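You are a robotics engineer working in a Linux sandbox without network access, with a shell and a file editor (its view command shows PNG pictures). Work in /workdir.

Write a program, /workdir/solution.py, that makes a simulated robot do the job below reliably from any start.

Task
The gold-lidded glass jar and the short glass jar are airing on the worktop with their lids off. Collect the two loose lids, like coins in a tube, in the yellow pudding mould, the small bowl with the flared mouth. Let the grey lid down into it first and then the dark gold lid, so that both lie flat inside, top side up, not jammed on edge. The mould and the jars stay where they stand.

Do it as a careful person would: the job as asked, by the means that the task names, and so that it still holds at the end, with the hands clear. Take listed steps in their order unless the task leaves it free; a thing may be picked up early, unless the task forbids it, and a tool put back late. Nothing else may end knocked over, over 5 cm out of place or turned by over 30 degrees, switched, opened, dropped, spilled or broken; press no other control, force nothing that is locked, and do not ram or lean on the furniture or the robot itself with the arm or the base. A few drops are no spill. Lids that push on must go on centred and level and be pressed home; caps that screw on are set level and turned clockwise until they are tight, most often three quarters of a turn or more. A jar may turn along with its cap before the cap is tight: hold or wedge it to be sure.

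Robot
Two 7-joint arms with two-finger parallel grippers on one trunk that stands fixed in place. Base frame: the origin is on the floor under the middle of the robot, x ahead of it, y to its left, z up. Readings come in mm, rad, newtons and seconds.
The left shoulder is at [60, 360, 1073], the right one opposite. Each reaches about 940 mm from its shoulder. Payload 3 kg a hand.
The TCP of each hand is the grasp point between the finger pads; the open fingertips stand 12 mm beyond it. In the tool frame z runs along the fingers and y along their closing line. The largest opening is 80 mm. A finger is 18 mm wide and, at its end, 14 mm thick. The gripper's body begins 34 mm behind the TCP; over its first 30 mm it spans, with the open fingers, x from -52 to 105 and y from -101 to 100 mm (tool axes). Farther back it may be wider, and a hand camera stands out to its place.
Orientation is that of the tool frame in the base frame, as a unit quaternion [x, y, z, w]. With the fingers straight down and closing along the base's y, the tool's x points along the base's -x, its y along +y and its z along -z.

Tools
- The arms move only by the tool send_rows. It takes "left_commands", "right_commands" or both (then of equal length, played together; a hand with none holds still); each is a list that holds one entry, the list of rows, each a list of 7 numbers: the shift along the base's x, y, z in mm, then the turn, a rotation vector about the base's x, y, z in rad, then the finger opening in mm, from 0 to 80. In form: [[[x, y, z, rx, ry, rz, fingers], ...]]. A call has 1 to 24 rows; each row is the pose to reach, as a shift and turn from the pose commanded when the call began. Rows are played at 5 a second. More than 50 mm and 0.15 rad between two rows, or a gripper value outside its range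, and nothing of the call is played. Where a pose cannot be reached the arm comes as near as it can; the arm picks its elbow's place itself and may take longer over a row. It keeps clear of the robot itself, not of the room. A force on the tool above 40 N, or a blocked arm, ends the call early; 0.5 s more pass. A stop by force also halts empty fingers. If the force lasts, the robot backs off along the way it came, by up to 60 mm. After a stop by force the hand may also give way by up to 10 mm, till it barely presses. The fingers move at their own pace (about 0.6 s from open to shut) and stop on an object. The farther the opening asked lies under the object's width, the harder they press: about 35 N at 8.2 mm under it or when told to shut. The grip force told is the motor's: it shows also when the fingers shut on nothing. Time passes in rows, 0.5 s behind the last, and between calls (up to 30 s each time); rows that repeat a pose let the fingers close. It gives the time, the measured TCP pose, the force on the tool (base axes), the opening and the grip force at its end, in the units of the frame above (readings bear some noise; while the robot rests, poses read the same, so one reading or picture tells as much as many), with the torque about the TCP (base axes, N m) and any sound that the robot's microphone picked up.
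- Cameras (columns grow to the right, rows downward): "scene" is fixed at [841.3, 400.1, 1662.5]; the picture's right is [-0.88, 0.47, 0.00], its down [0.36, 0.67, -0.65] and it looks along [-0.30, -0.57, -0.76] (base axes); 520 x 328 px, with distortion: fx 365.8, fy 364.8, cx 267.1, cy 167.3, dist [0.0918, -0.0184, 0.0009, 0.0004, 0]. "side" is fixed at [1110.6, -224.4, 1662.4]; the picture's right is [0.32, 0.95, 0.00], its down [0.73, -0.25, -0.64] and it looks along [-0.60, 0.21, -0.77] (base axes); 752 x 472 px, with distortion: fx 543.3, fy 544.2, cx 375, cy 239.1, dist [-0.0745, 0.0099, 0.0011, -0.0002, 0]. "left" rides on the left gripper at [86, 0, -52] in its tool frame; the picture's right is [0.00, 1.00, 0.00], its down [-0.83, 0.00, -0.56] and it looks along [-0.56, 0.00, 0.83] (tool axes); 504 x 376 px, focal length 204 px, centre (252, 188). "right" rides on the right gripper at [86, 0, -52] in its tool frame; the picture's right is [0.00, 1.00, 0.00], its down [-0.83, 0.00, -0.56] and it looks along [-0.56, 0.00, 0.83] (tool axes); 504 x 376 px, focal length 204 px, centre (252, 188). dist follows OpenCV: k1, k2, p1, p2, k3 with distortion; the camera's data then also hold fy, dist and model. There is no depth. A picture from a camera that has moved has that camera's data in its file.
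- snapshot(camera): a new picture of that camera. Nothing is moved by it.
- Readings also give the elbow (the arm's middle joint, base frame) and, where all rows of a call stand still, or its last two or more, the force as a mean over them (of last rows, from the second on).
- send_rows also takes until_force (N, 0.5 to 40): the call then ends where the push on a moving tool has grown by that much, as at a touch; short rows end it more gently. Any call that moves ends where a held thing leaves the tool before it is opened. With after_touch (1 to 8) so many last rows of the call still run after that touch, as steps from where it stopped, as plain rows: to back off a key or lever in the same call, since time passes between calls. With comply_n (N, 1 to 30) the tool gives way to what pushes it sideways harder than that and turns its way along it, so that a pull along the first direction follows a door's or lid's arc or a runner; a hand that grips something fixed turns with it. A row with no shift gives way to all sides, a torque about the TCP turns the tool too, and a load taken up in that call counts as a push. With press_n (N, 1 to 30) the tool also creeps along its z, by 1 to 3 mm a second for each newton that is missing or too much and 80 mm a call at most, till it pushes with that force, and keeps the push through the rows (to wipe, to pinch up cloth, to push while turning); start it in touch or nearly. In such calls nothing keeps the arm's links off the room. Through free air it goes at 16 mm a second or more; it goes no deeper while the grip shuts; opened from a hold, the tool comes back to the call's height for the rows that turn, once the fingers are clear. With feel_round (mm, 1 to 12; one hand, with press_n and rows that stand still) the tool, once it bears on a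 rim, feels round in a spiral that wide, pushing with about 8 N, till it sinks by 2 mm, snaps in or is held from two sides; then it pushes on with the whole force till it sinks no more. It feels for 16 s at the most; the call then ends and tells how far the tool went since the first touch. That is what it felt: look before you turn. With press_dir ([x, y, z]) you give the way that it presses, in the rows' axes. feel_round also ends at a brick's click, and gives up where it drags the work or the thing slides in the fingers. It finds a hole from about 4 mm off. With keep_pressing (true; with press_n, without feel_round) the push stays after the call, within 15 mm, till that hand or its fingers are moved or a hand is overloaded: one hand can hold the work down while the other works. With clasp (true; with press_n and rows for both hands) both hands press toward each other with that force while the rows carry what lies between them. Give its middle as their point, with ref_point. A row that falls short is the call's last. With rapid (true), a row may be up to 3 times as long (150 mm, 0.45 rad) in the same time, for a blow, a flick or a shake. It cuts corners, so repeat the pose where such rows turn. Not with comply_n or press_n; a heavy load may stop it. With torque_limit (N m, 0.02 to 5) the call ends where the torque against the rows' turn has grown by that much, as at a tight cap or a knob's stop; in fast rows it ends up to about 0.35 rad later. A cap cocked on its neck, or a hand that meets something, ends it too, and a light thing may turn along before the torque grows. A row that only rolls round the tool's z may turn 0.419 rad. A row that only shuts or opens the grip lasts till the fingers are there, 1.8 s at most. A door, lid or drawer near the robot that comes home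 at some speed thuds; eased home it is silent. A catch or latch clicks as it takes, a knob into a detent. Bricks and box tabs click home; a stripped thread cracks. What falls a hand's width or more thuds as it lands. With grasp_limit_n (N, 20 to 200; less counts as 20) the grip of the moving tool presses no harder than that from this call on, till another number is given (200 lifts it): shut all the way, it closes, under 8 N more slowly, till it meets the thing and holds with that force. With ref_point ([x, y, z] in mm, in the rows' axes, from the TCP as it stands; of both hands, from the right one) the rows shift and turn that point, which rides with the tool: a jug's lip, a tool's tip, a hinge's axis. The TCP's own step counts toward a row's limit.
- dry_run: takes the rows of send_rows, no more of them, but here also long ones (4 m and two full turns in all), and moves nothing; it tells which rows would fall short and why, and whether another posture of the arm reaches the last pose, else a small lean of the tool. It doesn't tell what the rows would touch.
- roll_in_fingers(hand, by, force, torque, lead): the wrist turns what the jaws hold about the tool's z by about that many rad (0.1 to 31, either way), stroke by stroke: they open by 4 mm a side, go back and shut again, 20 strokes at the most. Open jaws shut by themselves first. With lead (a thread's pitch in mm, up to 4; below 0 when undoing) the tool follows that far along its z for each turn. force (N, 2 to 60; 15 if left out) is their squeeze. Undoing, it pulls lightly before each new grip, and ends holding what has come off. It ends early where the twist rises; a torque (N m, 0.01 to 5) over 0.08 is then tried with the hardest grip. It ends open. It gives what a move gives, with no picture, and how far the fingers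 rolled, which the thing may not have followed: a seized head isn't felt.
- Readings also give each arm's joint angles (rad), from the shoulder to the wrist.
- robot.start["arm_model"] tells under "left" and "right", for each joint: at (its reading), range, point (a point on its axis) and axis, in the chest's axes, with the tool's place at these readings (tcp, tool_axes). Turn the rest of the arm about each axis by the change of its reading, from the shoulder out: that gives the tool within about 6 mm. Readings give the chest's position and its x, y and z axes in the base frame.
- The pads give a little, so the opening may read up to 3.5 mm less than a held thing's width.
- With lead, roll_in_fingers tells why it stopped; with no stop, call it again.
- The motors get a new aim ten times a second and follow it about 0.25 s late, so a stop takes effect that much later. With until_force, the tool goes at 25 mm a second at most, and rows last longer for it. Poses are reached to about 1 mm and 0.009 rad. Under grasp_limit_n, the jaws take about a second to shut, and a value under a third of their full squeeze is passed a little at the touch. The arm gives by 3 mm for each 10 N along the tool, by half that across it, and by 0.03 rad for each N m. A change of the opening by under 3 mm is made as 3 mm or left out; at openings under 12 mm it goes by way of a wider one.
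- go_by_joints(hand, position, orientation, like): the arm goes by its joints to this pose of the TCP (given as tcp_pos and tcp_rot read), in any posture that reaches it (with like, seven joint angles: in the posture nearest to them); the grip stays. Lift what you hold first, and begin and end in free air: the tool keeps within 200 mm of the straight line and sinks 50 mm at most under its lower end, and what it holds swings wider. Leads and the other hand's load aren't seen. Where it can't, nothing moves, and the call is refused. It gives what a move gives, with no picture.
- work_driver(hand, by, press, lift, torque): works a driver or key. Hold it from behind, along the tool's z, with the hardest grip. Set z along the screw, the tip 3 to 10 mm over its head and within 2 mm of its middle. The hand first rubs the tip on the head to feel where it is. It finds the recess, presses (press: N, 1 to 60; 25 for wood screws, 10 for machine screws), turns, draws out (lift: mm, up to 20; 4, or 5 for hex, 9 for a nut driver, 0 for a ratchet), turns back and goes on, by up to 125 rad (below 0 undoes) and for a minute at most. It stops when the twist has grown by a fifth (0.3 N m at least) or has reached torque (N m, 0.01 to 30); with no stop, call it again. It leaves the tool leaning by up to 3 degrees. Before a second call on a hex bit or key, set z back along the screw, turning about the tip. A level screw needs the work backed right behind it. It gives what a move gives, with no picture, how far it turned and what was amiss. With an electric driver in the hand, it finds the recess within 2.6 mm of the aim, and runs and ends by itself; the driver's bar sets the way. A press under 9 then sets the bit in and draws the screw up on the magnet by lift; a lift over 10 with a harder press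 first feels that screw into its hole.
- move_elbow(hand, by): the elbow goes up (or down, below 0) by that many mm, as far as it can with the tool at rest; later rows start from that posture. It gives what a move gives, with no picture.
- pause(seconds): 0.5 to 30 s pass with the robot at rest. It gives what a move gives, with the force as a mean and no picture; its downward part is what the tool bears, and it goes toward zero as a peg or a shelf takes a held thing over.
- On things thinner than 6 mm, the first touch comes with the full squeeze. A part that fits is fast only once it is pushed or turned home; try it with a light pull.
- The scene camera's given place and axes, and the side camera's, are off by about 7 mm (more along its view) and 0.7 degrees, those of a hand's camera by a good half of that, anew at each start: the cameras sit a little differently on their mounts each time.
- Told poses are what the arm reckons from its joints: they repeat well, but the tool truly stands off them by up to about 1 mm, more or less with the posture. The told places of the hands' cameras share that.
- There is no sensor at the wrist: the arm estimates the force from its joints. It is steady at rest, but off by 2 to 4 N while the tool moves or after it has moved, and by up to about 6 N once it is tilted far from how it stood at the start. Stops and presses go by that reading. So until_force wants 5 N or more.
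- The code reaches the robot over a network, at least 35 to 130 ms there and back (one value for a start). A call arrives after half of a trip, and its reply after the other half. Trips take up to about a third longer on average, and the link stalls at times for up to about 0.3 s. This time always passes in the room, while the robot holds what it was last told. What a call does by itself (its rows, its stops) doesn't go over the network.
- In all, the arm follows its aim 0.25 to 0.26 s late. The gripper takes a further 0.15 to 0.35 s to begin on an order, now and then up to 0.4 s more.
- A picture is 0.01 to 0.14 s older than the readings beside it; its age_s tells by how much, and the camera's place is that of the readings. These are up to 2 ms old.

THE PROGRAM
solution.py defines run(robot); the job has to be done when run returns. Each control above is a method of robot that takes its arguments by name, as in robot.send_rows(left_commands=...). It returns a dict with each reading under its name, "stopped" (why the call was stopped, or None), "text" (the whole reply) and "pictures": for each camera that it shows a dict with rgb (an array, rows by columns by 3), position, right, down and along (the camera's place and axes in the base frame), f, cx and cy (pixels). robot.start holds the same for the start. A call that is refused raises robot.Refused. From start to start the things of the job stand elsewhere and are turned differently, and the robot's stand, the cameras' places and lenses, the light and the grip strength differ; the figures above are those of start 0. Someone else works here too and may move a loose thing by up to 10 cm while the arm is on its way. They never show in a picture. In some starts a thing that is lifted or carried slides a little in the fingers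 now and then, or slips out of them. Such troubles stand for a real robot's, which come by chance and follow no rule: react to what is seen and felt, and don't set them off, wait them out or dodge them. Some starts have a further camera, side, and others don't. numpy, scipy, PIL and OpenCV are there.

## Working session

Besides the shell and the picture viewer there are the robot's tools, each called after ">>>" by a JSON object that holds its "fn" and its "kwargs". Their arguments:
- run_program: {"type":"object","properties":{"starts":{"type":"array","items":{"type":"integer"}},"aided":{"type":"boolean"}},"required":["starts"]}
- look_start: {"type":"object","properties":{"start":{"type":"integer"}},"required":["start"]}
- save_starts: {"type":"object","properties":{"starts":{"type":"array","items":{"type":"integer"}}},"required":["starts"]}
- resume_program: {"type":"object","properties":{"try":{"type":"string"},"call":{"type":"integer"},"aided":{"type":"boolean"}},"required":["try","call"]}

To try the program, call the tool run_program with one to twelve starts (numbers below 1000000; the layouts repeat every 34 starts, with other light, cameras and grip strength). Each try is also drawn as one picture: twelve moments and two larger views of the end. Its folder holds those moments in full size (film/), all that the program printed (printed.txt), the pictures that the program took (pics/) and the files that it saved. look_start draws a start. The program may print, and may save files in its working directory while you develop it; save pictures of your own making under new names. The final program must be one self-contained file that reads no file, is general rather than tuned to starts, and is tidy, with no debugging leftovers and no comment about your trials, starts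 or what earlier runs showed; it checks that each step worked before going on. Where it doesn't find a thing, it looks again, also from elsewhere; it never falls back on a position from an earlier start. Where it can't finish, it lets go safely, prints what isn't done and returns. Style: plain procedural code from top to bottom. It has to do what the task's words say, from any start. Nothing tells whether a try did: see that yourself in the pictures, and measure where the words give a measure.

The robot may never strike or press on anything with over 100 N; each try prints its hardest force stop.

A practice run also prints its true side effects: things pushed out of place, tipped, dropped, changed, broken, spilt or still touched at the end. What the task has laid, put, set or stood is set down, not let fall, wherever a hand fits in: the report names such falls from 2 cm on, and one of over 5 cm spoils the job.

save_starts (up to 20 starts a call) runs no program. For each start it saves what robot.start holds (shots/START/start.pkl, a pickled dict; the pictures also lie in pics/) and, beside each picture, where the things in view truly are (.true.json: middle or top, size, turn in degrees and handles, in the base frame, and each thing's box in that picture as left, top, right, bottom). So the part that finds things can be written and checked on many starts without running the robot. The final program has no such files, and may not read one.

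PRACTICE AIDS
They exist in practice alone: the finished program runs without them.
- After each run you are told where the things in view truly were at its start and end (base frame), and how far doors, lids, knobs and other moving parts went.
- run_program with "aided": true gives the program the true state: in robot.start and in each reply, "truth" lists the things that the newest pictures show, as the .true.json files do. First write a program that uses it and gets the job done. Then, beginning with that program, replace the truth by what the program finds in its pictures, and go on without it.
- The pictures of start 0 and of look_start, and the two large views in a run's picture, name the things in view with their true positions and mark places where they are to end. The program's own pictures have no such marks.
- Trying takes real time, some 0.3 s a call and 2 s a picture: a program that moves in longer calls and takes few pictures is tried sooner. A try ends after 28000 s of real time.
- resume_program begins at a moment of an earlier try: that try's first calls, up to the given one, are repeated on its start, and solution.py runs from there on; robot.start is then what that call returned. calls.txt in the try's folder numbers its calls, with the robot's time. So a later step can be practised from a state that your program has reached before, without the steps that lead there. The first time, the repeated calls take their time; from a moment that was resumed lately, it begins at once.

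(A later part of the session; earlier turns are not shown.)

>>> {"fn": "run_program", "kwargs": {"starts": [0,4,9,17,19,3], "aided": true}}

```text
start 0: the program ran to its end; ended at 61 s after 54 calls; force stops 0; side effects: none; picture: runs/006_start0/film.png
truly, at the start (base frame, mm): jar lid middle [760.0, 100.0, 906.0], turned -90.0 degrees; flan mould top [781.0, -76.0, 904.0], turned -7.0 degrees; jar lid middle [760.0, -210.0, 906.0], turned -90.0 degrees; pudding mould middle [781.0, -76.0, 930.0], turned -7.0 degrees
truly, at the end (base frame, mm): jar lid middle [771.0, 27.0, 906.0], turned -89.0 degrees; flan mould top [781.0, -76.0, 904.0], turned -7.0 degrees; jar lid middle [752.0, -217.0, 906.0], turned -92.0 degrees
truly, parts that move: top left kitchen bench drawer slides from 0 (shut) to 635 (open) mm: 0 at the start, 0 to 0 on the way, 0 at the end; second left kitchen bench drawer slides from 0 (shut) to 635 (open) mm: 0 at the start, 0 to 0 on the way, 0 at the end
-72.9 930.3] lean 0.0 vis 0.70 agr 0.94
    #fit gold [ 759.6 -209.   906. ] lean 0.0 vis 1.00 agr 0.89
  #send 35.1 right [759.7, -208.2, 985.4] [42. -0.] gap 79.8 0.1 F [-1.3, -1.0, -0.5]  
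  #send 36.6 right [759.0, -209.5, 935.8] [42.  0.] gap 79.8 0.0 F [0.3, -1.4, 0.3]  
  #look 14 right gold=[760.0, -210.0, 906.0]/0 grey=[771.0, 27.0, 906.0]/0 mould=[781.0, -76.0, 930.0]/0
  #send 38.6 right [760.6, -208.8, 915.9] [42. -0.] gap 79.8 0.2 F [0.0, -1.2, 1.6]  
  #send 40.4 right [760.6, -208.9, 916.0] [42. -0.] gap 64.3 35.2 F [0.0, -1.2, 1.5]  
  #send 42.2 right [760.3, -209.4, 994.9] [42. -0.] gap 14.2 0.0 F [-0.5, 0.7, 0.8] stopped in row 5 (right hand): the held thing left the tool; the commanded pose is now the 
  #look 15 right gold=[752.0, -217.0, 906.0]/0 grey=[771.0, 27.0, 906.0]/0 mould=[781.0, -76.0, 930.0]/0
  #send 44.3 right [780.8, -73.2, 994.8] [22. -0.] gap 0.0 23.6 F [0.3, -1.2, 0.7]  
  #look 16 right gold=[752.0, -217.0, 906.0]/0 grey=[771.0, 27.0, 906.0]/0 mould=[781.0, -76.0, 930.0]/0
    #fit gold [772.8 -76.4 982.9] lean 14.3 vis 0.76 agr 0.36
    #fit mould [777.8 -75.8 930.3] lean 0.0 vis 0.66 agr 0.59
  #send 45.6 right [785.9, -72.8, 994.9] [22. -0.] gap 0.0 23.3 F [-1.7, 0.0, 1.6]  
  #look 17 right gold=[752.0, -217.0, 906.0]/0 grey=[771.0, 27.0, 906.0]/0 mould=[781.0, -76.0, 930.0]/0
    #fit gold [776.2 -76.7 982.2] lean 16.1 vis 0.78 agr 0.36
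    #fit mould [779.2 -76.8 930.3] lean 0.0 vis 0.68 agr 0.72
  #send 46.8 right [788.7, -71.9, 994.8] [22. -0.] gap 0.0 24.2 F [-2.1, 0.6, 0.2]  
release [788.9 -72.9 962. ] 68.0
  #send 49.5 right [789.2, -73.4, 962.9] [22.  0.] gap 0.0 24.4 F [-0.8, 0.5, 1.7]  
  #look 18 right gold=[752.0, -217.0, 906.0]/0 grey=[771.0, 27.0, 906.0]/0 mould=[781.0, -76.0, 930.0]/0
  #send 51.6 right [789.1, -73.4, 962.7] [22.  0.] gap 68.2 0.1 F [-0.8, 0.5, 1.8]  
  #send 53.5 right [789.1, -73.4, 962.7] [22.  0.] gap 58.2 0.1 F [-0.8, 0.5, 1.8]  
  #send 54.7 right [789.2, -73.9, 994.8] [22.  0.] gap 58.2 0.0 F [-1.6, -0.4, -0.3]  
  #send 56.5 right [789.3, -73.9, 994.7] [22.  0.] gap 80.0 0.0 F [-1.5, -0.4, -0.2]  
  #look 19 right gold=[752.0, -217.0, 906.0]/0 grey=[771.0, 27.0, 906.0]/0 mould=[781.0, -76.0, 930.0]/0
  #send 57.9 right [766.9, -80.6, 1060.1] [22. -0.] gap 80.0 0.0 F [1.3, -0.4, -0.5]  
  #look 20 right gold=[752.0, -217.0, 906.0]/0 grey=[771.0, 27.0, 906.0]/0 mould=[781.0, -76.0, 930.0]/0
  #send 61.1 right [460.0, -360.9, 1203.7] [-0. -0.] gap 80.0 0.1 F [2.1, 0.4, 0.4]

start 4: the program ran to its end; ended at 59 s after 50 calls; force stops 0; side effects: none; picture: runs/006_start4/film.png
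truly, at the start (base frame, mm): jar lid middle [710.0, 100.0, 906.0], turned -90.0 degrees; flan mould top [741.0, -99.0, 904.0], turned -175.0 degrees; jar lid middle [710.0, -210.0, 906.0], turned -90.0 degrees; pudding mould middle [741.0, -99.0, 930.0], turned -175.0 degrees
truly, at the end (base frame, mm): jar lid middle [739.0, -101.0, 910.0], turned -107.0 degrees; flan mould top [741.0, -101.0, 904.0], turned -175.0 degrees; jar lid middle [738.0, -101.0, 922.0], turned 8.0 degrees
truly, parts that move: top left kitchen bench drawer slides from 0 (shut) to 635 (open) mm: 0 at the start, 0 to 0 on the way, 0 at the end; second left kitchen bench drawer slides from 0 (shut) to 635 (open) mm: 0 at the start, 0 to 0 on the way, 0 at the end
 ] mould [ 739.5 -100.1  930.3] ('right', (np.float64(-77.07953824588007), np.float64(-5.0)), (np.float64(20.931157137540986), np.float64(-5.0)))
  #send 32.9 right [711.7, -210.9, 994.0] [-77.  -5.] gap 79.9 0.0 F [-0.1, 0.4, 0.7]  
  #look 12 right gold=[710.0, -210.0, 906.0]/0 grey=[739.0, -101.0, 910.0]/0 mould=[741.0, -100.0, 930.0]/0
    #fit mould [ 741.  -101.8  930.2] lean 0.0 vis 0.43 agr 1.00
    #fit gold [ 710.1 -211.7  906. ] lean 0.0 vis 1.00 agr 0.93
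  #send 34.0 right [710.0, -212.2, 985.6] [-77.  -6.] gap 79.9 0.0 F [-0.2, 0.7, 1.0]  
  #send 35.3 right [709.9, -211.3, 935.7] [-77.  -5.] gap 79.9 0.1 F [-0.8, 1.0, 0.7]  
  #look 13 right gold=[710.0, -210.0, 906.0]/0 grey=[739.0, -101.0, 910.0]/0 mould=[741.0, -100.0, 930.0]/0
  #send 37.1 right [710.2, -211.6, 916.8] [-77.  -5.] gap 79.9 0.1 F [1.1, 0.7, 1.6]  
  #send 38.9 right [710.2, -211.5, 917.0] [-77.  -5.] gap 65.1 23.3 F [0.9, 0.6, 1.7]  
  #send 40.4 right [710.5, -211.4, 995.1] [-77.  -5.] gap 65.1 23.5 F [1.8, 0.7, 0.9]  
  #look 14 right gold=[710.0, -210.0, 984.0]/0 grey=[739.0, -101.0, 910.0]/0 mould=[741.0, -100.0, 930.0]/0
  #send 44.2 right [741.6, -101.4, 994.7] [21. -5.] gap 65.1 22.6 F [0.7, 0.2, 1.3]  
  #look 15 right gold=[741.0, -102.0, 984.0]/0 grey=[739.0, -101.0, 910.0]/0 mould=[741.0, -100.0, 930.0]/0
    #fit gold [ 741.1 -101.4  981.9] lean 1.2 vis 0.77 agr 0.95
    #fit mould [ 739.4 -101.2  930.3] lean 0.0 vis 0.57 agr 0.93
  #send 45.3 right [739.5, -101.3, 995.2] [21. -5.] gap 65.1 23.0 F [0.8, 0.9, 2.3]  
release [ 739.8 -101.   952.1] 68.3
  #send 48.2 right [739.6, -101.3, 952.1] [21. -5.] gap 65.1 22.9 F [-0.3, 0.0, 0.5]  
  #look 16 right gold=[739.0, -102.0, 941.0]/0 grey=[739.0, -101.0, 910.0]/0 mould=[741.0, -100.0, 930.0]/0
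  #send 50.1 right [739.7, -101.3, 952.3] [21. -5.] gap 68.1 0.0 F [-0.2, 0.2, 0.5]  
  #send 51.9 right [739.7, -101.3, 952.3] [21. -5.] gap 58.1 0.1 F [-0.3, 0.1, 0.6]  
  #send 53.2 right [739.5, -101.5, 994.9] [21. -5.] gap 58.1 0.1 F [-0.8, 0.1, 0.6]  
  #send 55.0 right [739.6, -101.5, 994.8] [21. -5.] gap 79.9 0.0 F [-0.6, 0.3, 0.4]  
  #look 17 right gold=[738.0, -101.0, 922.0]/0 grey=[739.0, -101.0, 910.0]/0 mould=[741.0, -101.0, 930.0]/0
  #send 56.2 right [767.2, -89.9, 1060.4] [21.  0.] gap 79.9 0.0 F [-2.2, 0.0, 0.8]  
  #look 18 right gold=[738.0, -101.0, 922.0]/0 grey=[739.0, -101.0, 910.0]/0 mould=[741.0, -101.0, 930.0]/0
  #send 59.2 right [459.1, -360.2, 1203.4] [ 0. -0.] gap 79.9 0.0 F [-0.9, 1.2, -0.5]

start 9: the program ran to its end; ended at 60 s after 50 calls; force stops 0; side effects: none; picture: runs/006_start9/film.png
truly, at the start (base frame, mm): jar lid middle [710.0, 150.0, 906.0], turned -90.0 degrees; flan mould top [677.0, 10.0, 904.0], turned 148.0 degrees; jar lid middle [710.0, -160.0, 906.0], turned -90.0 degrees; pudding mould middle [677.0, 10.0, 930.0], turned 148.0 degrees; slice of bread middle [924.0, -280.0, 924.0]; slice of bread middle [924.0, -156.0, 924.0]; wooden board middle [925.0, -220.0, 909.0], turned -90.0 degrees
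truly, at the end (base frame, mm): jar lid middle [676.0, 12.0, 910.0], turned -59.0 degrees; flan mould top [678.0, 9.0, 904.0], turned 148.0 degrees; jar lid middle [674.0, 9.0, 922.0], turned -100.0 degrees
truly, parts that move: top left kitchen bench drawer slides from 0 (shut) to 635 (open) mm: 0 at the start, 0 to 0 on the way, 0 at the end; second left kitchen bench drawer slides from 0 (shut) to 635 (open) mm: 0 at the start, 0 to 0 on the way, 0 at the end
old=[710.0, -160.0, 906.0]/0 grey=[676.0, 12.0, 910.0]/0 mould=[677.0, 10.0, 930.0]/0
    #fit mould [677.9  13.3 930.2] lean 0.0 vis 0.36 agr 0.96
    #fit gold [ 710.6 -160.1  906. ] lean 0.0 vis 1.00 agr 1.00
  #send 34.6 right [710.7, -160.1, 985.9] [47.  0.] gap 80.0 0.0 F [-0.5, -0.1, -1.0]  
  #send 36.0 right [711.2, -160.2, 935.5] [47.  0.] gap 80.0 0.0 F [-0.8, 0.8, -1.8]  
  #look 11 right gold=[710.0, -160.0, 906.0]/0 grey=[676.0, 12.0, 910.0]/0 mould=[677.0, 10.0, 930.0]/0
  #send 37.8 right [710.1, -160.4, 916.1] [47. -0.] gap 80.0 0.1 F [-1.2, 1.1, -1.3]  
  #send 39.5 right [710.3, -160.5, 916.1] [47. -0.] gap 65.1 25.8 F [-1.0, 0.8, -0.7]  
  #send 41.1 right [710.2, -159.9, 995.7] [47. -0.] gap 64.3 24.5 F [-0.1, -1.2, 0.7]  
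  #look 12 right gold=[711.0, -160.0, 985.0]/0 grey=[676.0, 12.0, 910.0]/0 mould=[677.0, 10.0, 930.0]/0
  #send 43.1 right [678.2, 13.4, 994.0] [31.  0.] gap 64.3 24.3 F [-1.0, -0.5, -0.3]  
  #look 13 right gold=[678.0, 13.0, 984.0]/0 grey=[676.0, 12.0, 910.0]/0 mould=[677.0, 10.0, 930.0]/0
    #fit gold [679.   13.7 982.6] lean 1.0 vis 0.74 agr 0.85
    #fit mould [675.8   8.3 930.3] lean 0.0 vis 0.61 agr 0.93
  #send 44.2 right [675.1, 7.8, 995.4] [31.  0.] gap 64.3 24.2 F [-0.5, 0.4, -1.1]  
  #look 14 right gold=[675.0, 8.0, 985.0]/0 grey=[676.0, 12.0, 910.0]/0 mould=[677.0, 10.0, 930.0]/0
    #fit gold [676.    8.1 984.1] lean 0.8 vis 0.76 agr 0.88
    #fit mould [676.1   8.2 930.3] lean 0.0 vis 0.58 agr 0.81
  #send 45.3 right [675.1, 8.2, 994.5] [31. -0.] gap 64.3 24.0 F [-0.2, -0.2, -0.8]  
release [675.3   7.7 951.8] 68.0
  #send 48.3 right [675.6, 7.3, 951.7] [31. -0.] gap 64.3 24.4 F [-0.3, -1.3, -1.1]  
  #look 15 right gold=[676.0, 7.0, 942.0]/1 grey=[676.0, 12.0, 910.0]/0 mould=[677.0, 10.0, 930.0]/0
  #send 50.2 right [675.6, 7.4, 951.9] [31. -0.] gap 67.6 0.1 F [-0.1, -1.6, -1.2]  
  #send 52.0 right [675.6, 7.4, 951.9] [31. -0.] gap 57.8 0.2 F [-0.2, -1.3, -1.2]  
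  #send 53.3 right [675.2, 6.6, 995.1] [31.  0.] gap 57.8 0.1 F [-0.4, -0.8, -0.9]  
  #send 55.2 right [675.2, 6.7, 995.0] [31.  0.] gap 79.8 0.0 F [-0.1, -0.9, -1.0]  
  #look 16 right gold=[674.0, 9.0, 922.0]/0 grey=[676.0, 12.0, 910.0]/0 mould=[678.0, 9.0, 930.0]/0
  #send 56.4 right [702.0, 23.6, 1060.4] [31.  0.] gap 79.8 0.1 F [-1.1, -0.7, -2.3]  
  #look 17 right gold=[674.0, 9.0, 922.0]/0 grey=[676.0, 12.0, 910.0]/0 mould=[678.0, 9.0, 930.0]/0
  #send 59.7 right [459.9, -359.9, 1202.9] [-0. -0.] gap 79.8 0.0 F [-1.1, 0.5, -1.1]

start 17: the program ran to its end; ended at 62 s after 48 calls; force stops 0; side effects: none; picture: runs/006_start17/film.png
truly, at the start (base frame, mm): jar lid middle [760.0, 100.0, 906.0], turned -90.0 degrees; flan mould top [782.0, -11.0, 904.0], turned -173.0 degrees; jar lid middle [760.0, -210.0, 906.0], turned -90.0 degrees; pudding mould middle [782.0, -11.0, 930.0], turned -173.0 degrees
truly, at the end (base frame, mm): jar lid middle [780.0, -10.0, 910.0], turned -77.0 degrees; flan mould top [782.0, -11.0, 904.0], turned -173.0 degrees; jar lid middle [780.0, -13.0, 922.0], turned -80.0 degrees
truly, parts that move: top left kitchen bench drawer slides from 0 (shut) to 635 (open) mm: 0 at the start, 0 to 0 on the way, 0 at the end; second left kitchen bench drawer slides from 0 (shut) to 635 (open) mm: 0 at the start, 0 to 0 on the way, 0 at the end
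loat64(25.807093161315024), np.float64(5.0)))
  #send 32.1 left [459.7, 359.8, 1202.3] [ 0. -0.] gap 79.9 0.1 F [-2.0, -1.2, -0.1]  
  #send 35.3 right [771.4, -199.8, 994.9] [13.  5.] gap 79.9 0.1 F [-1.3, 0.4, -1.2]  
  #look 10 right gold=[760.0, -210.0, 906.0]/0 grey=[780.0, -10.0, 910.0]/0 mould=[782.0, -11.0, 930.0]/0
    #fit mould [738.6 -56.2 930.3] lean 0.0 vis 0.59 agr 0.09
    #fit mould [784.   -8.  930.2] lean 0.0 vis 0.62 agr 0.96
    #fit gold [ 760.5 -210.   906. ] lean 0.0 vis 1.00 agr 0.97
  #send 36.5 right [760.5, -209.7, 985.5] [13.  5.] gap 79.9 0.0 F [0.0, 1.6, 0.8]  
  #send 38.0 right [760.8, -210.7, 936.7] [13.  5.] gap 79.9 0.1 F [-1.3, 0.9, 0.8]  
  #look 11 right gold=[760.0, -210.0, 906.0]/0 grey=[780.0, -10.0, 910.0]/0 mould=[782.0, -11.0, 930.0]/0
  #send 40.2 right [760.6, -209.7, 916.7] [13.  5.] gap 79.9 0.0 F [-0.3, 0.5, 2.2]  
  #send 42.0 right [760.6, -209.6, 916.7] [13.  5.] gap 63.8 39.0 F [-0.4, 0.7, 2.2]  
  #send 43.7 right [759.6, -209.2, 994.2] [13.  5.] gap 63.8 38.9 F [-0.1, 1.2, -1.1]  
  #look 12 right gold=[759.0, -210.0, 984.0]/0 grey=[780.0, -10.0, 910.0]/0 mould=[782.0, -11.0, 930.0]/0
  #send 46.1 right [784.4, -8.8, 995.5] [26.  5.] gap 63.8 38.2 F [-0.1, 0.3, 0.5]  
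  #look 13 right gold=[783.0, -9.0, 985.0]/0 grey=[780.0, -10.0, 910.0]/0 mould=[782.0, -11.0, 930.0]/0
    #fit gold [783.6  -9.  983.9] lean 0.6 vis 0.74 agr 0.84
    #fit mould [780.8 -11.8 930.3] lean 0.0 vis 0.65 agr 0.79
  #send 47.4 right [781.6, -11.0, 994.9] [26.  5.] gap 63.8 39.1 F [1.0, 1.6, 0.1]  
release [781.5 -11.5 951.8] 68.0
  #send 50.4 right [781.5, -11.1, 952.1] [26.  5.] gap 63.8 38.6 F [-0.6, 2.7, 1.3]  
  #look 14 right gold=[781.0, -12.0, 942.0]/0 grey=[780.0, -10.0, 910.0]/0 mould=[782.0, -11.0, 930.0]/0
  #send 52.4 right [781.4, -11.0, 952.1] [26.  5.] gap 67.7 0.1 F [-0.3, 2.8, 1.6]  
  #send 54.2 right [781.4, -11.0, 952.1] [26.  5.] gap 57.8 0.1 F [-0.3, 2.8, 1.6]  
  #send 55.6 right [781.4, -11.5, 994.8] [26.  5.] gap 57.8 0.1 F [0.8, 1.8, 0.3]  
  #send 57.3 right [781.6, -11.9, 994.4] [26.  5.] gap 79.7 0.2 F [0.2, 1.5, 0.9]  
  #look 15 right gold=[780.0, -13.0, 922.0]/0 grey=[780.0, -10.0, 910.0]/0 mould=[782.0, -11.0, 930.0]/0
  #send 58.7 right [743.8, -29.3, 1060.7] [25.  0.] gap 79.7 0.1 F [-0.6, 2.2, -0.3]  
  #look 16 right gold=[780.0, -13.0, 922.0]/0 grey=[780.0, -10.0, 910.0]/0 mould=[782.0, -11.0, 930.0]/0
  #send 62.1 right [459.8, -359.5, 1202.5] [ 0. -0.] gap 79.7 0.1 F [1.4, 1.6, 0.6]

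start 19: the program crashed; ended at 46 s after 39 calls; force stops 0; side effects: jar/cap is still touched; picture: runs/006_start19/film.png
truly, at the start (base frame, mm): jar lid middle [810.0, 150.0, 906.0], turned -90.0 degrees; flan mould top [863.0, 37.0, 904.0], turned 1.0 degrees; jar lid middle [810.0, -160.0, 906.0], turned -90.0 degrees; pudding mould middle [863.0, 37.0, 930.0], turned 1.0 degrees
truly, at the end (base frame, mm): jar lid middle [863.0, 37.0, 910.0], turned -89.0 degrees; flan mould top [863.0, 36.0, 904.0], turned 1.0 degrees; jar lid middle [865.0, 38.0, 983.0], turned -79.0 degrees; pudding mould middle [863.0, 36.0, 930.0], turned 1.0 degrees; tongs middle [975.0, 135.0, 915.0], turned -87.0 degrees; slice of bread middle [1024.0, -156.0, 924.0]; wooden board middle [1025.0, -220.0, 909.0], turned -90.0 degrees; gold-lidded glass jar middle [1187.0, 96.0, 989.0], turned 86.0 degrees; slice of bread middle [1024.0, -280.0, 924.0]; glass jar middle [1162.0, 239.0, 950.0], turned -73.0 degrees; water bottle middle [1230.0, -140.0, 1006.0], turned -90.0 degrees; lid middle [1230.0, -140.0, 1110.0], turned -90.0 degrees
truly, parts that move: top left kitchen bench drawer slides from 0 (shut) to 635 (open) mm: 0 at the start, 0 to 0 on the way, 0 at the end; second left kitchen bench drawer slides from 0 (shut) to 635 (open) mm: 0 at the start, 0 to 0 on the way, 0 at the end
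0.0 F [0.8, 2.4, -0.9]  
  #look 9 left gold=[810.0, -160.0, 906.0]/0 grey=[863.0, 37.0, 910.0]/0 mould=[863.0, 36.0, 930.0]/0
  #look 10 scene gold=[810.0, -160.0, 906.0]/0 grey=[863.0, 37.0, 910.0]/0 mould=[863.0, 36.0, 930.0]/0
    #fit gold [ 803.1 -156.   906. ] lean 0.0 vis 1.00 agr 0.95
gold at [ 803.1 -156.   906. ] mould [862.1  36.3 930.3] ('right', (np.float64(15.349118573072893), np.float64(30.0)), (np.float64(26.29322675335639), np.float64(32.5)))
  #send 32.4 left [459.2, 360.0, 1202.8] [ 0. -0.] gap 80.1 0.0 F [0.1, 3.0, -1.8]  
  #send 35.6 right [802.6, -155.9, 994.5] [15. 30.] gap 80.1 0.0 F [-1.4, -1.2, 0.9]  
  #look 11 right gold=[810.0, -160.0, 906.0]/0 grey=[863.0, 37.0, 910.0]/0 mould=[863.0, 36.0, 930.0]/0
    #fit gold [ 808.3 -161.   906. ] lean 0.0 vis 1.00 agr 0.61
  #send 36.9 right [808.7, -161.2, 985.7] [16. 30.] gap 80.1 0.1 F [-0.5, -0.3, 1.1]  
  #send 38.3 right [808.2, -160.9, 937.1] [15. 30.] gap 80.1 0.1 F [-1.4, -1.4, 0.1]  
  #look 12 right gold=[810.0, -160.0, 906.0]/0 grey=[863.0, 37.0, 910.0]/0 mould=[863.0, 36.0, 930.0]/0
  #send 40.3 right [808.4, -161.0, 918.4] [15. 30.] gap 80.1 0.1 F [-0.2, -1.2, -0.5]  
  #send 41.9 right [808.4, -160.9, 918.4] [15. 30.] gap 63.6 40.1 F [-0.1, -1.2, -0.5]  
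  #send 43.5 right [808.3, -161.3, 995.1] [15. 30.] gap 63.6 39.8 F [-1.0, -0.5, -0.7]  
  #look 13 right gold=[810.0, -160.0, 983.0]/0 grey=[863.0, 37.0, 910.0]/0 mould=[863.0, 36.0, 930.0]/0
  #send 45.9 right [862.3, 36.5, 994.5] [26. 33.] gap 63.6 39.7 F [-1.3, -0.9, 1.2]  
  #look 14 right gold=[865.0, 38.0, 983.0]/3 grey=[863.0, 37.0, 910.0]/0 mould=[863.0, 36.0, 930.0]/0
    #fit gold [865.2  37.9 980.6] lean 2.5 vis 0.76 agr 0.45
    #fit mould [856.4  27.8 930.2] lean 0.0 vis 0.74 agr 0.38
Traceback (most recent call last):
  File "solution.py", line 469, in run
    def run(robot): _run(_R(robot))
                    ~~~~^^^^^^^^^^^
  File "solution.py", line 435, in run
    lower(job, name, *pick(job, name))
    ~~~~~^^^^^^^^^^^^^^^^^^^^^^^^^^^^^
  File "solution.py", line 406, in lower
    place = job["mould"] - ahead * ((held["centre"] - position) @ ahead)
            ~~~~~~~~~~~~~^~~~~~~~~~~~~~~~~~~~~~~~~~~~~~~~~~~~~~~~~~~~~~~
TypeError: unsupported operand type(s) for -: 'NoneType' and 'float'

start 3: the program ran to its end; ended at 65 s after 52 calls; force stops 0; side effects: none; picture: runs/006_start3/film.png
truly, at the start (base frame, mm): jar lid middle [810.0, 150.0, 906.0], turned -90.0 degrees; flan mould top [741.0, -46.0, 904.0], turned 179.0 degrees; jar lid middle [810.0, -160.0, 906.0], turned -90.0 degrees; pudding mould middle [741.0, -46.0, 930.0], turned 179.0 degrees
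truly, at the end (base frame, mm): jar lid middle [740.0, -46.0, 910.0], turned -105.0 degrees; flan mould top [741.0, -47.0, 904.0], turned 178.0 degrees; jar lid middle [740.0, -48.0, 922.0], turned -148.0 degrees
truly, parts that move: top left kitchen bench drawer slides from 0 (shut) to 635 (open) mm: 0 at the start, 0 to 0 on the way, 0 at the end; second left kitchen bench drawer slides from 0 (shut) to 635 (open) mm: 0 at the start, 0 to 0 on the way, 0 at the end
, 906.0]/0 grey=[739.0, -45.0, 910.0]/0 mould=[741.0, -46.0, 930.0]/0
    #fit mould [739.2 -41.  930.2] lean 0.0 vis 0.76 agr 0.80
    #fit gold [ 809.3 -158.   906. ] lean 0.0 vis 1.00 agr 0.99
  #send 37.8 right [809.9, -158.0, 986.4] [82.  3.] gap 80.1 0.0 F [-0.4, 1.0, 0.3]  
  #send 39.3 right [809.1, -158.5, 935.9] [82.  3.] gap 80.1 0.0 F [1.8, 0.1, 0.8]  
  #look 12 right gold=[810.0, -160.0, 906.0]/0 grey=[739.0, -45.0, 910.0]/0 mould=[741.0, -46.0, 930.0]/0
  #send 41.3 right [809.1, -158.1, 915.8] [82.  3.] gap 80.1 0.1 F [0.6, -0.8, 0.7]  
  #send 43.3 right [809.0, -157.7, 916.0] [82.  2.] gap 64.7 34.0 F [0.1, -0.7, 0.2]  
  #send 45.0 right [808.9, -158.1, 995.0] [82.  2.] gap 64.7 33.9 F [0.5, 0.3, 0.5]  
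  #look 13 right gold=[809.0, -160.0, 985.0]/0 grey=[739.0, -45.0, 910.0]/0 mould=[741.0, -46.0, 930.0]/0
  #send 47.8 right [740.1, -41.1, 995.0] [25.  3.] gap 64.7 34.3 F [-0.2, -1.5, -0.3]  
  #look 14 right gold=[740.0, -42.0, 985.0]/0 grey=[739.0, -45.0, 910.0]/0 mould=[741.0, -46.0, 930.0]/0
    #fit gold [738.9 -41.3 984.1] lean 0.2 vis 0.74 agr 0.85
    #fit mould [738.7 -46.7 930.3] lean 0.0 vis 0.62 agr 0.80
  #send 49.1 right [738.9, -46.2, 994.7] [25.  3.] gap 64.7 34.6 F [-0.2, 0.4, 0.3]  
  #look 15 right gold=[739.0, -47.0, 985.0]/1 grey=[739.0, -45.0, 910.0]/0 mould=[741.0, -46.0, 930.0]/0
    #fit gold [737.9 -46.3 983.9] lean 0.3 vis 0.74 agr 0.85
    #fit mould [739.1 -46.7 930.3] lean 0.0 vis 0.59 agr 0.70
  #send 50.4 right [740.1, -45.6, 995.4] [25.  2.] gap 64.7 34.0 F [1.3, -0.6, 1.4]  
release [740.  -46.3 951.8] 68.0
  #send 53.4 right [740.5, -46.6, 951.8] [25.  3.] gap 64.7 33.8 F [1.0, -0.8, 1.6]  
  #look 16 right gold=[740.0, -48.0, 942.0]/0 grey=[739.0, -45.0, 910.0]/0 mould=[741.0, -46.0, 930.0]/0
  #send 55.0 right [740.5, -46.6, 952.0] [25.  3.] gap 67.9 0.0 F [1.4, -0.7, 1.8]  
  #send 56.8 right [740.5, -46.6, 952.0] [25.  3.] gap 57.7 0.3 F [1.3, -0.5, 1.7]  
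  #send 58.2 right [740.1, -46.9, 994.7] [25.  3.] gap 57.7 0.1 F [0.3, -1.5, 0.5]  
  #send 60.1 right [740.2, -46.9, 994.7] [25.  3.] gap 79.8 0.1 F [0.3, -1.3, 0.3]  
  #look 17 right gold=[740.0, -48.0, 922.0]/0 grey=[740.0, -46.0, 910.0]/0 mould=[741.0, -47.0, 930.0]/0
  #send 61.5 right [750.0, -41.3, 1060.3] [25. -0.] gap 79.8 0.1 F [0.1, -0.9, 0.7]  
  #look 18 right gold=[740.0, -48.0, 922.0]/0 grey=[740.0, -46.0, 910.0]/0 mould=[741.0, -47.0, 930.0]/0
  #send 64.9 right [460.2, -360.3, 1203.0] [0. 0.] gap 79.8 0.1 F [-0.3, -2.2, 0.1]
```

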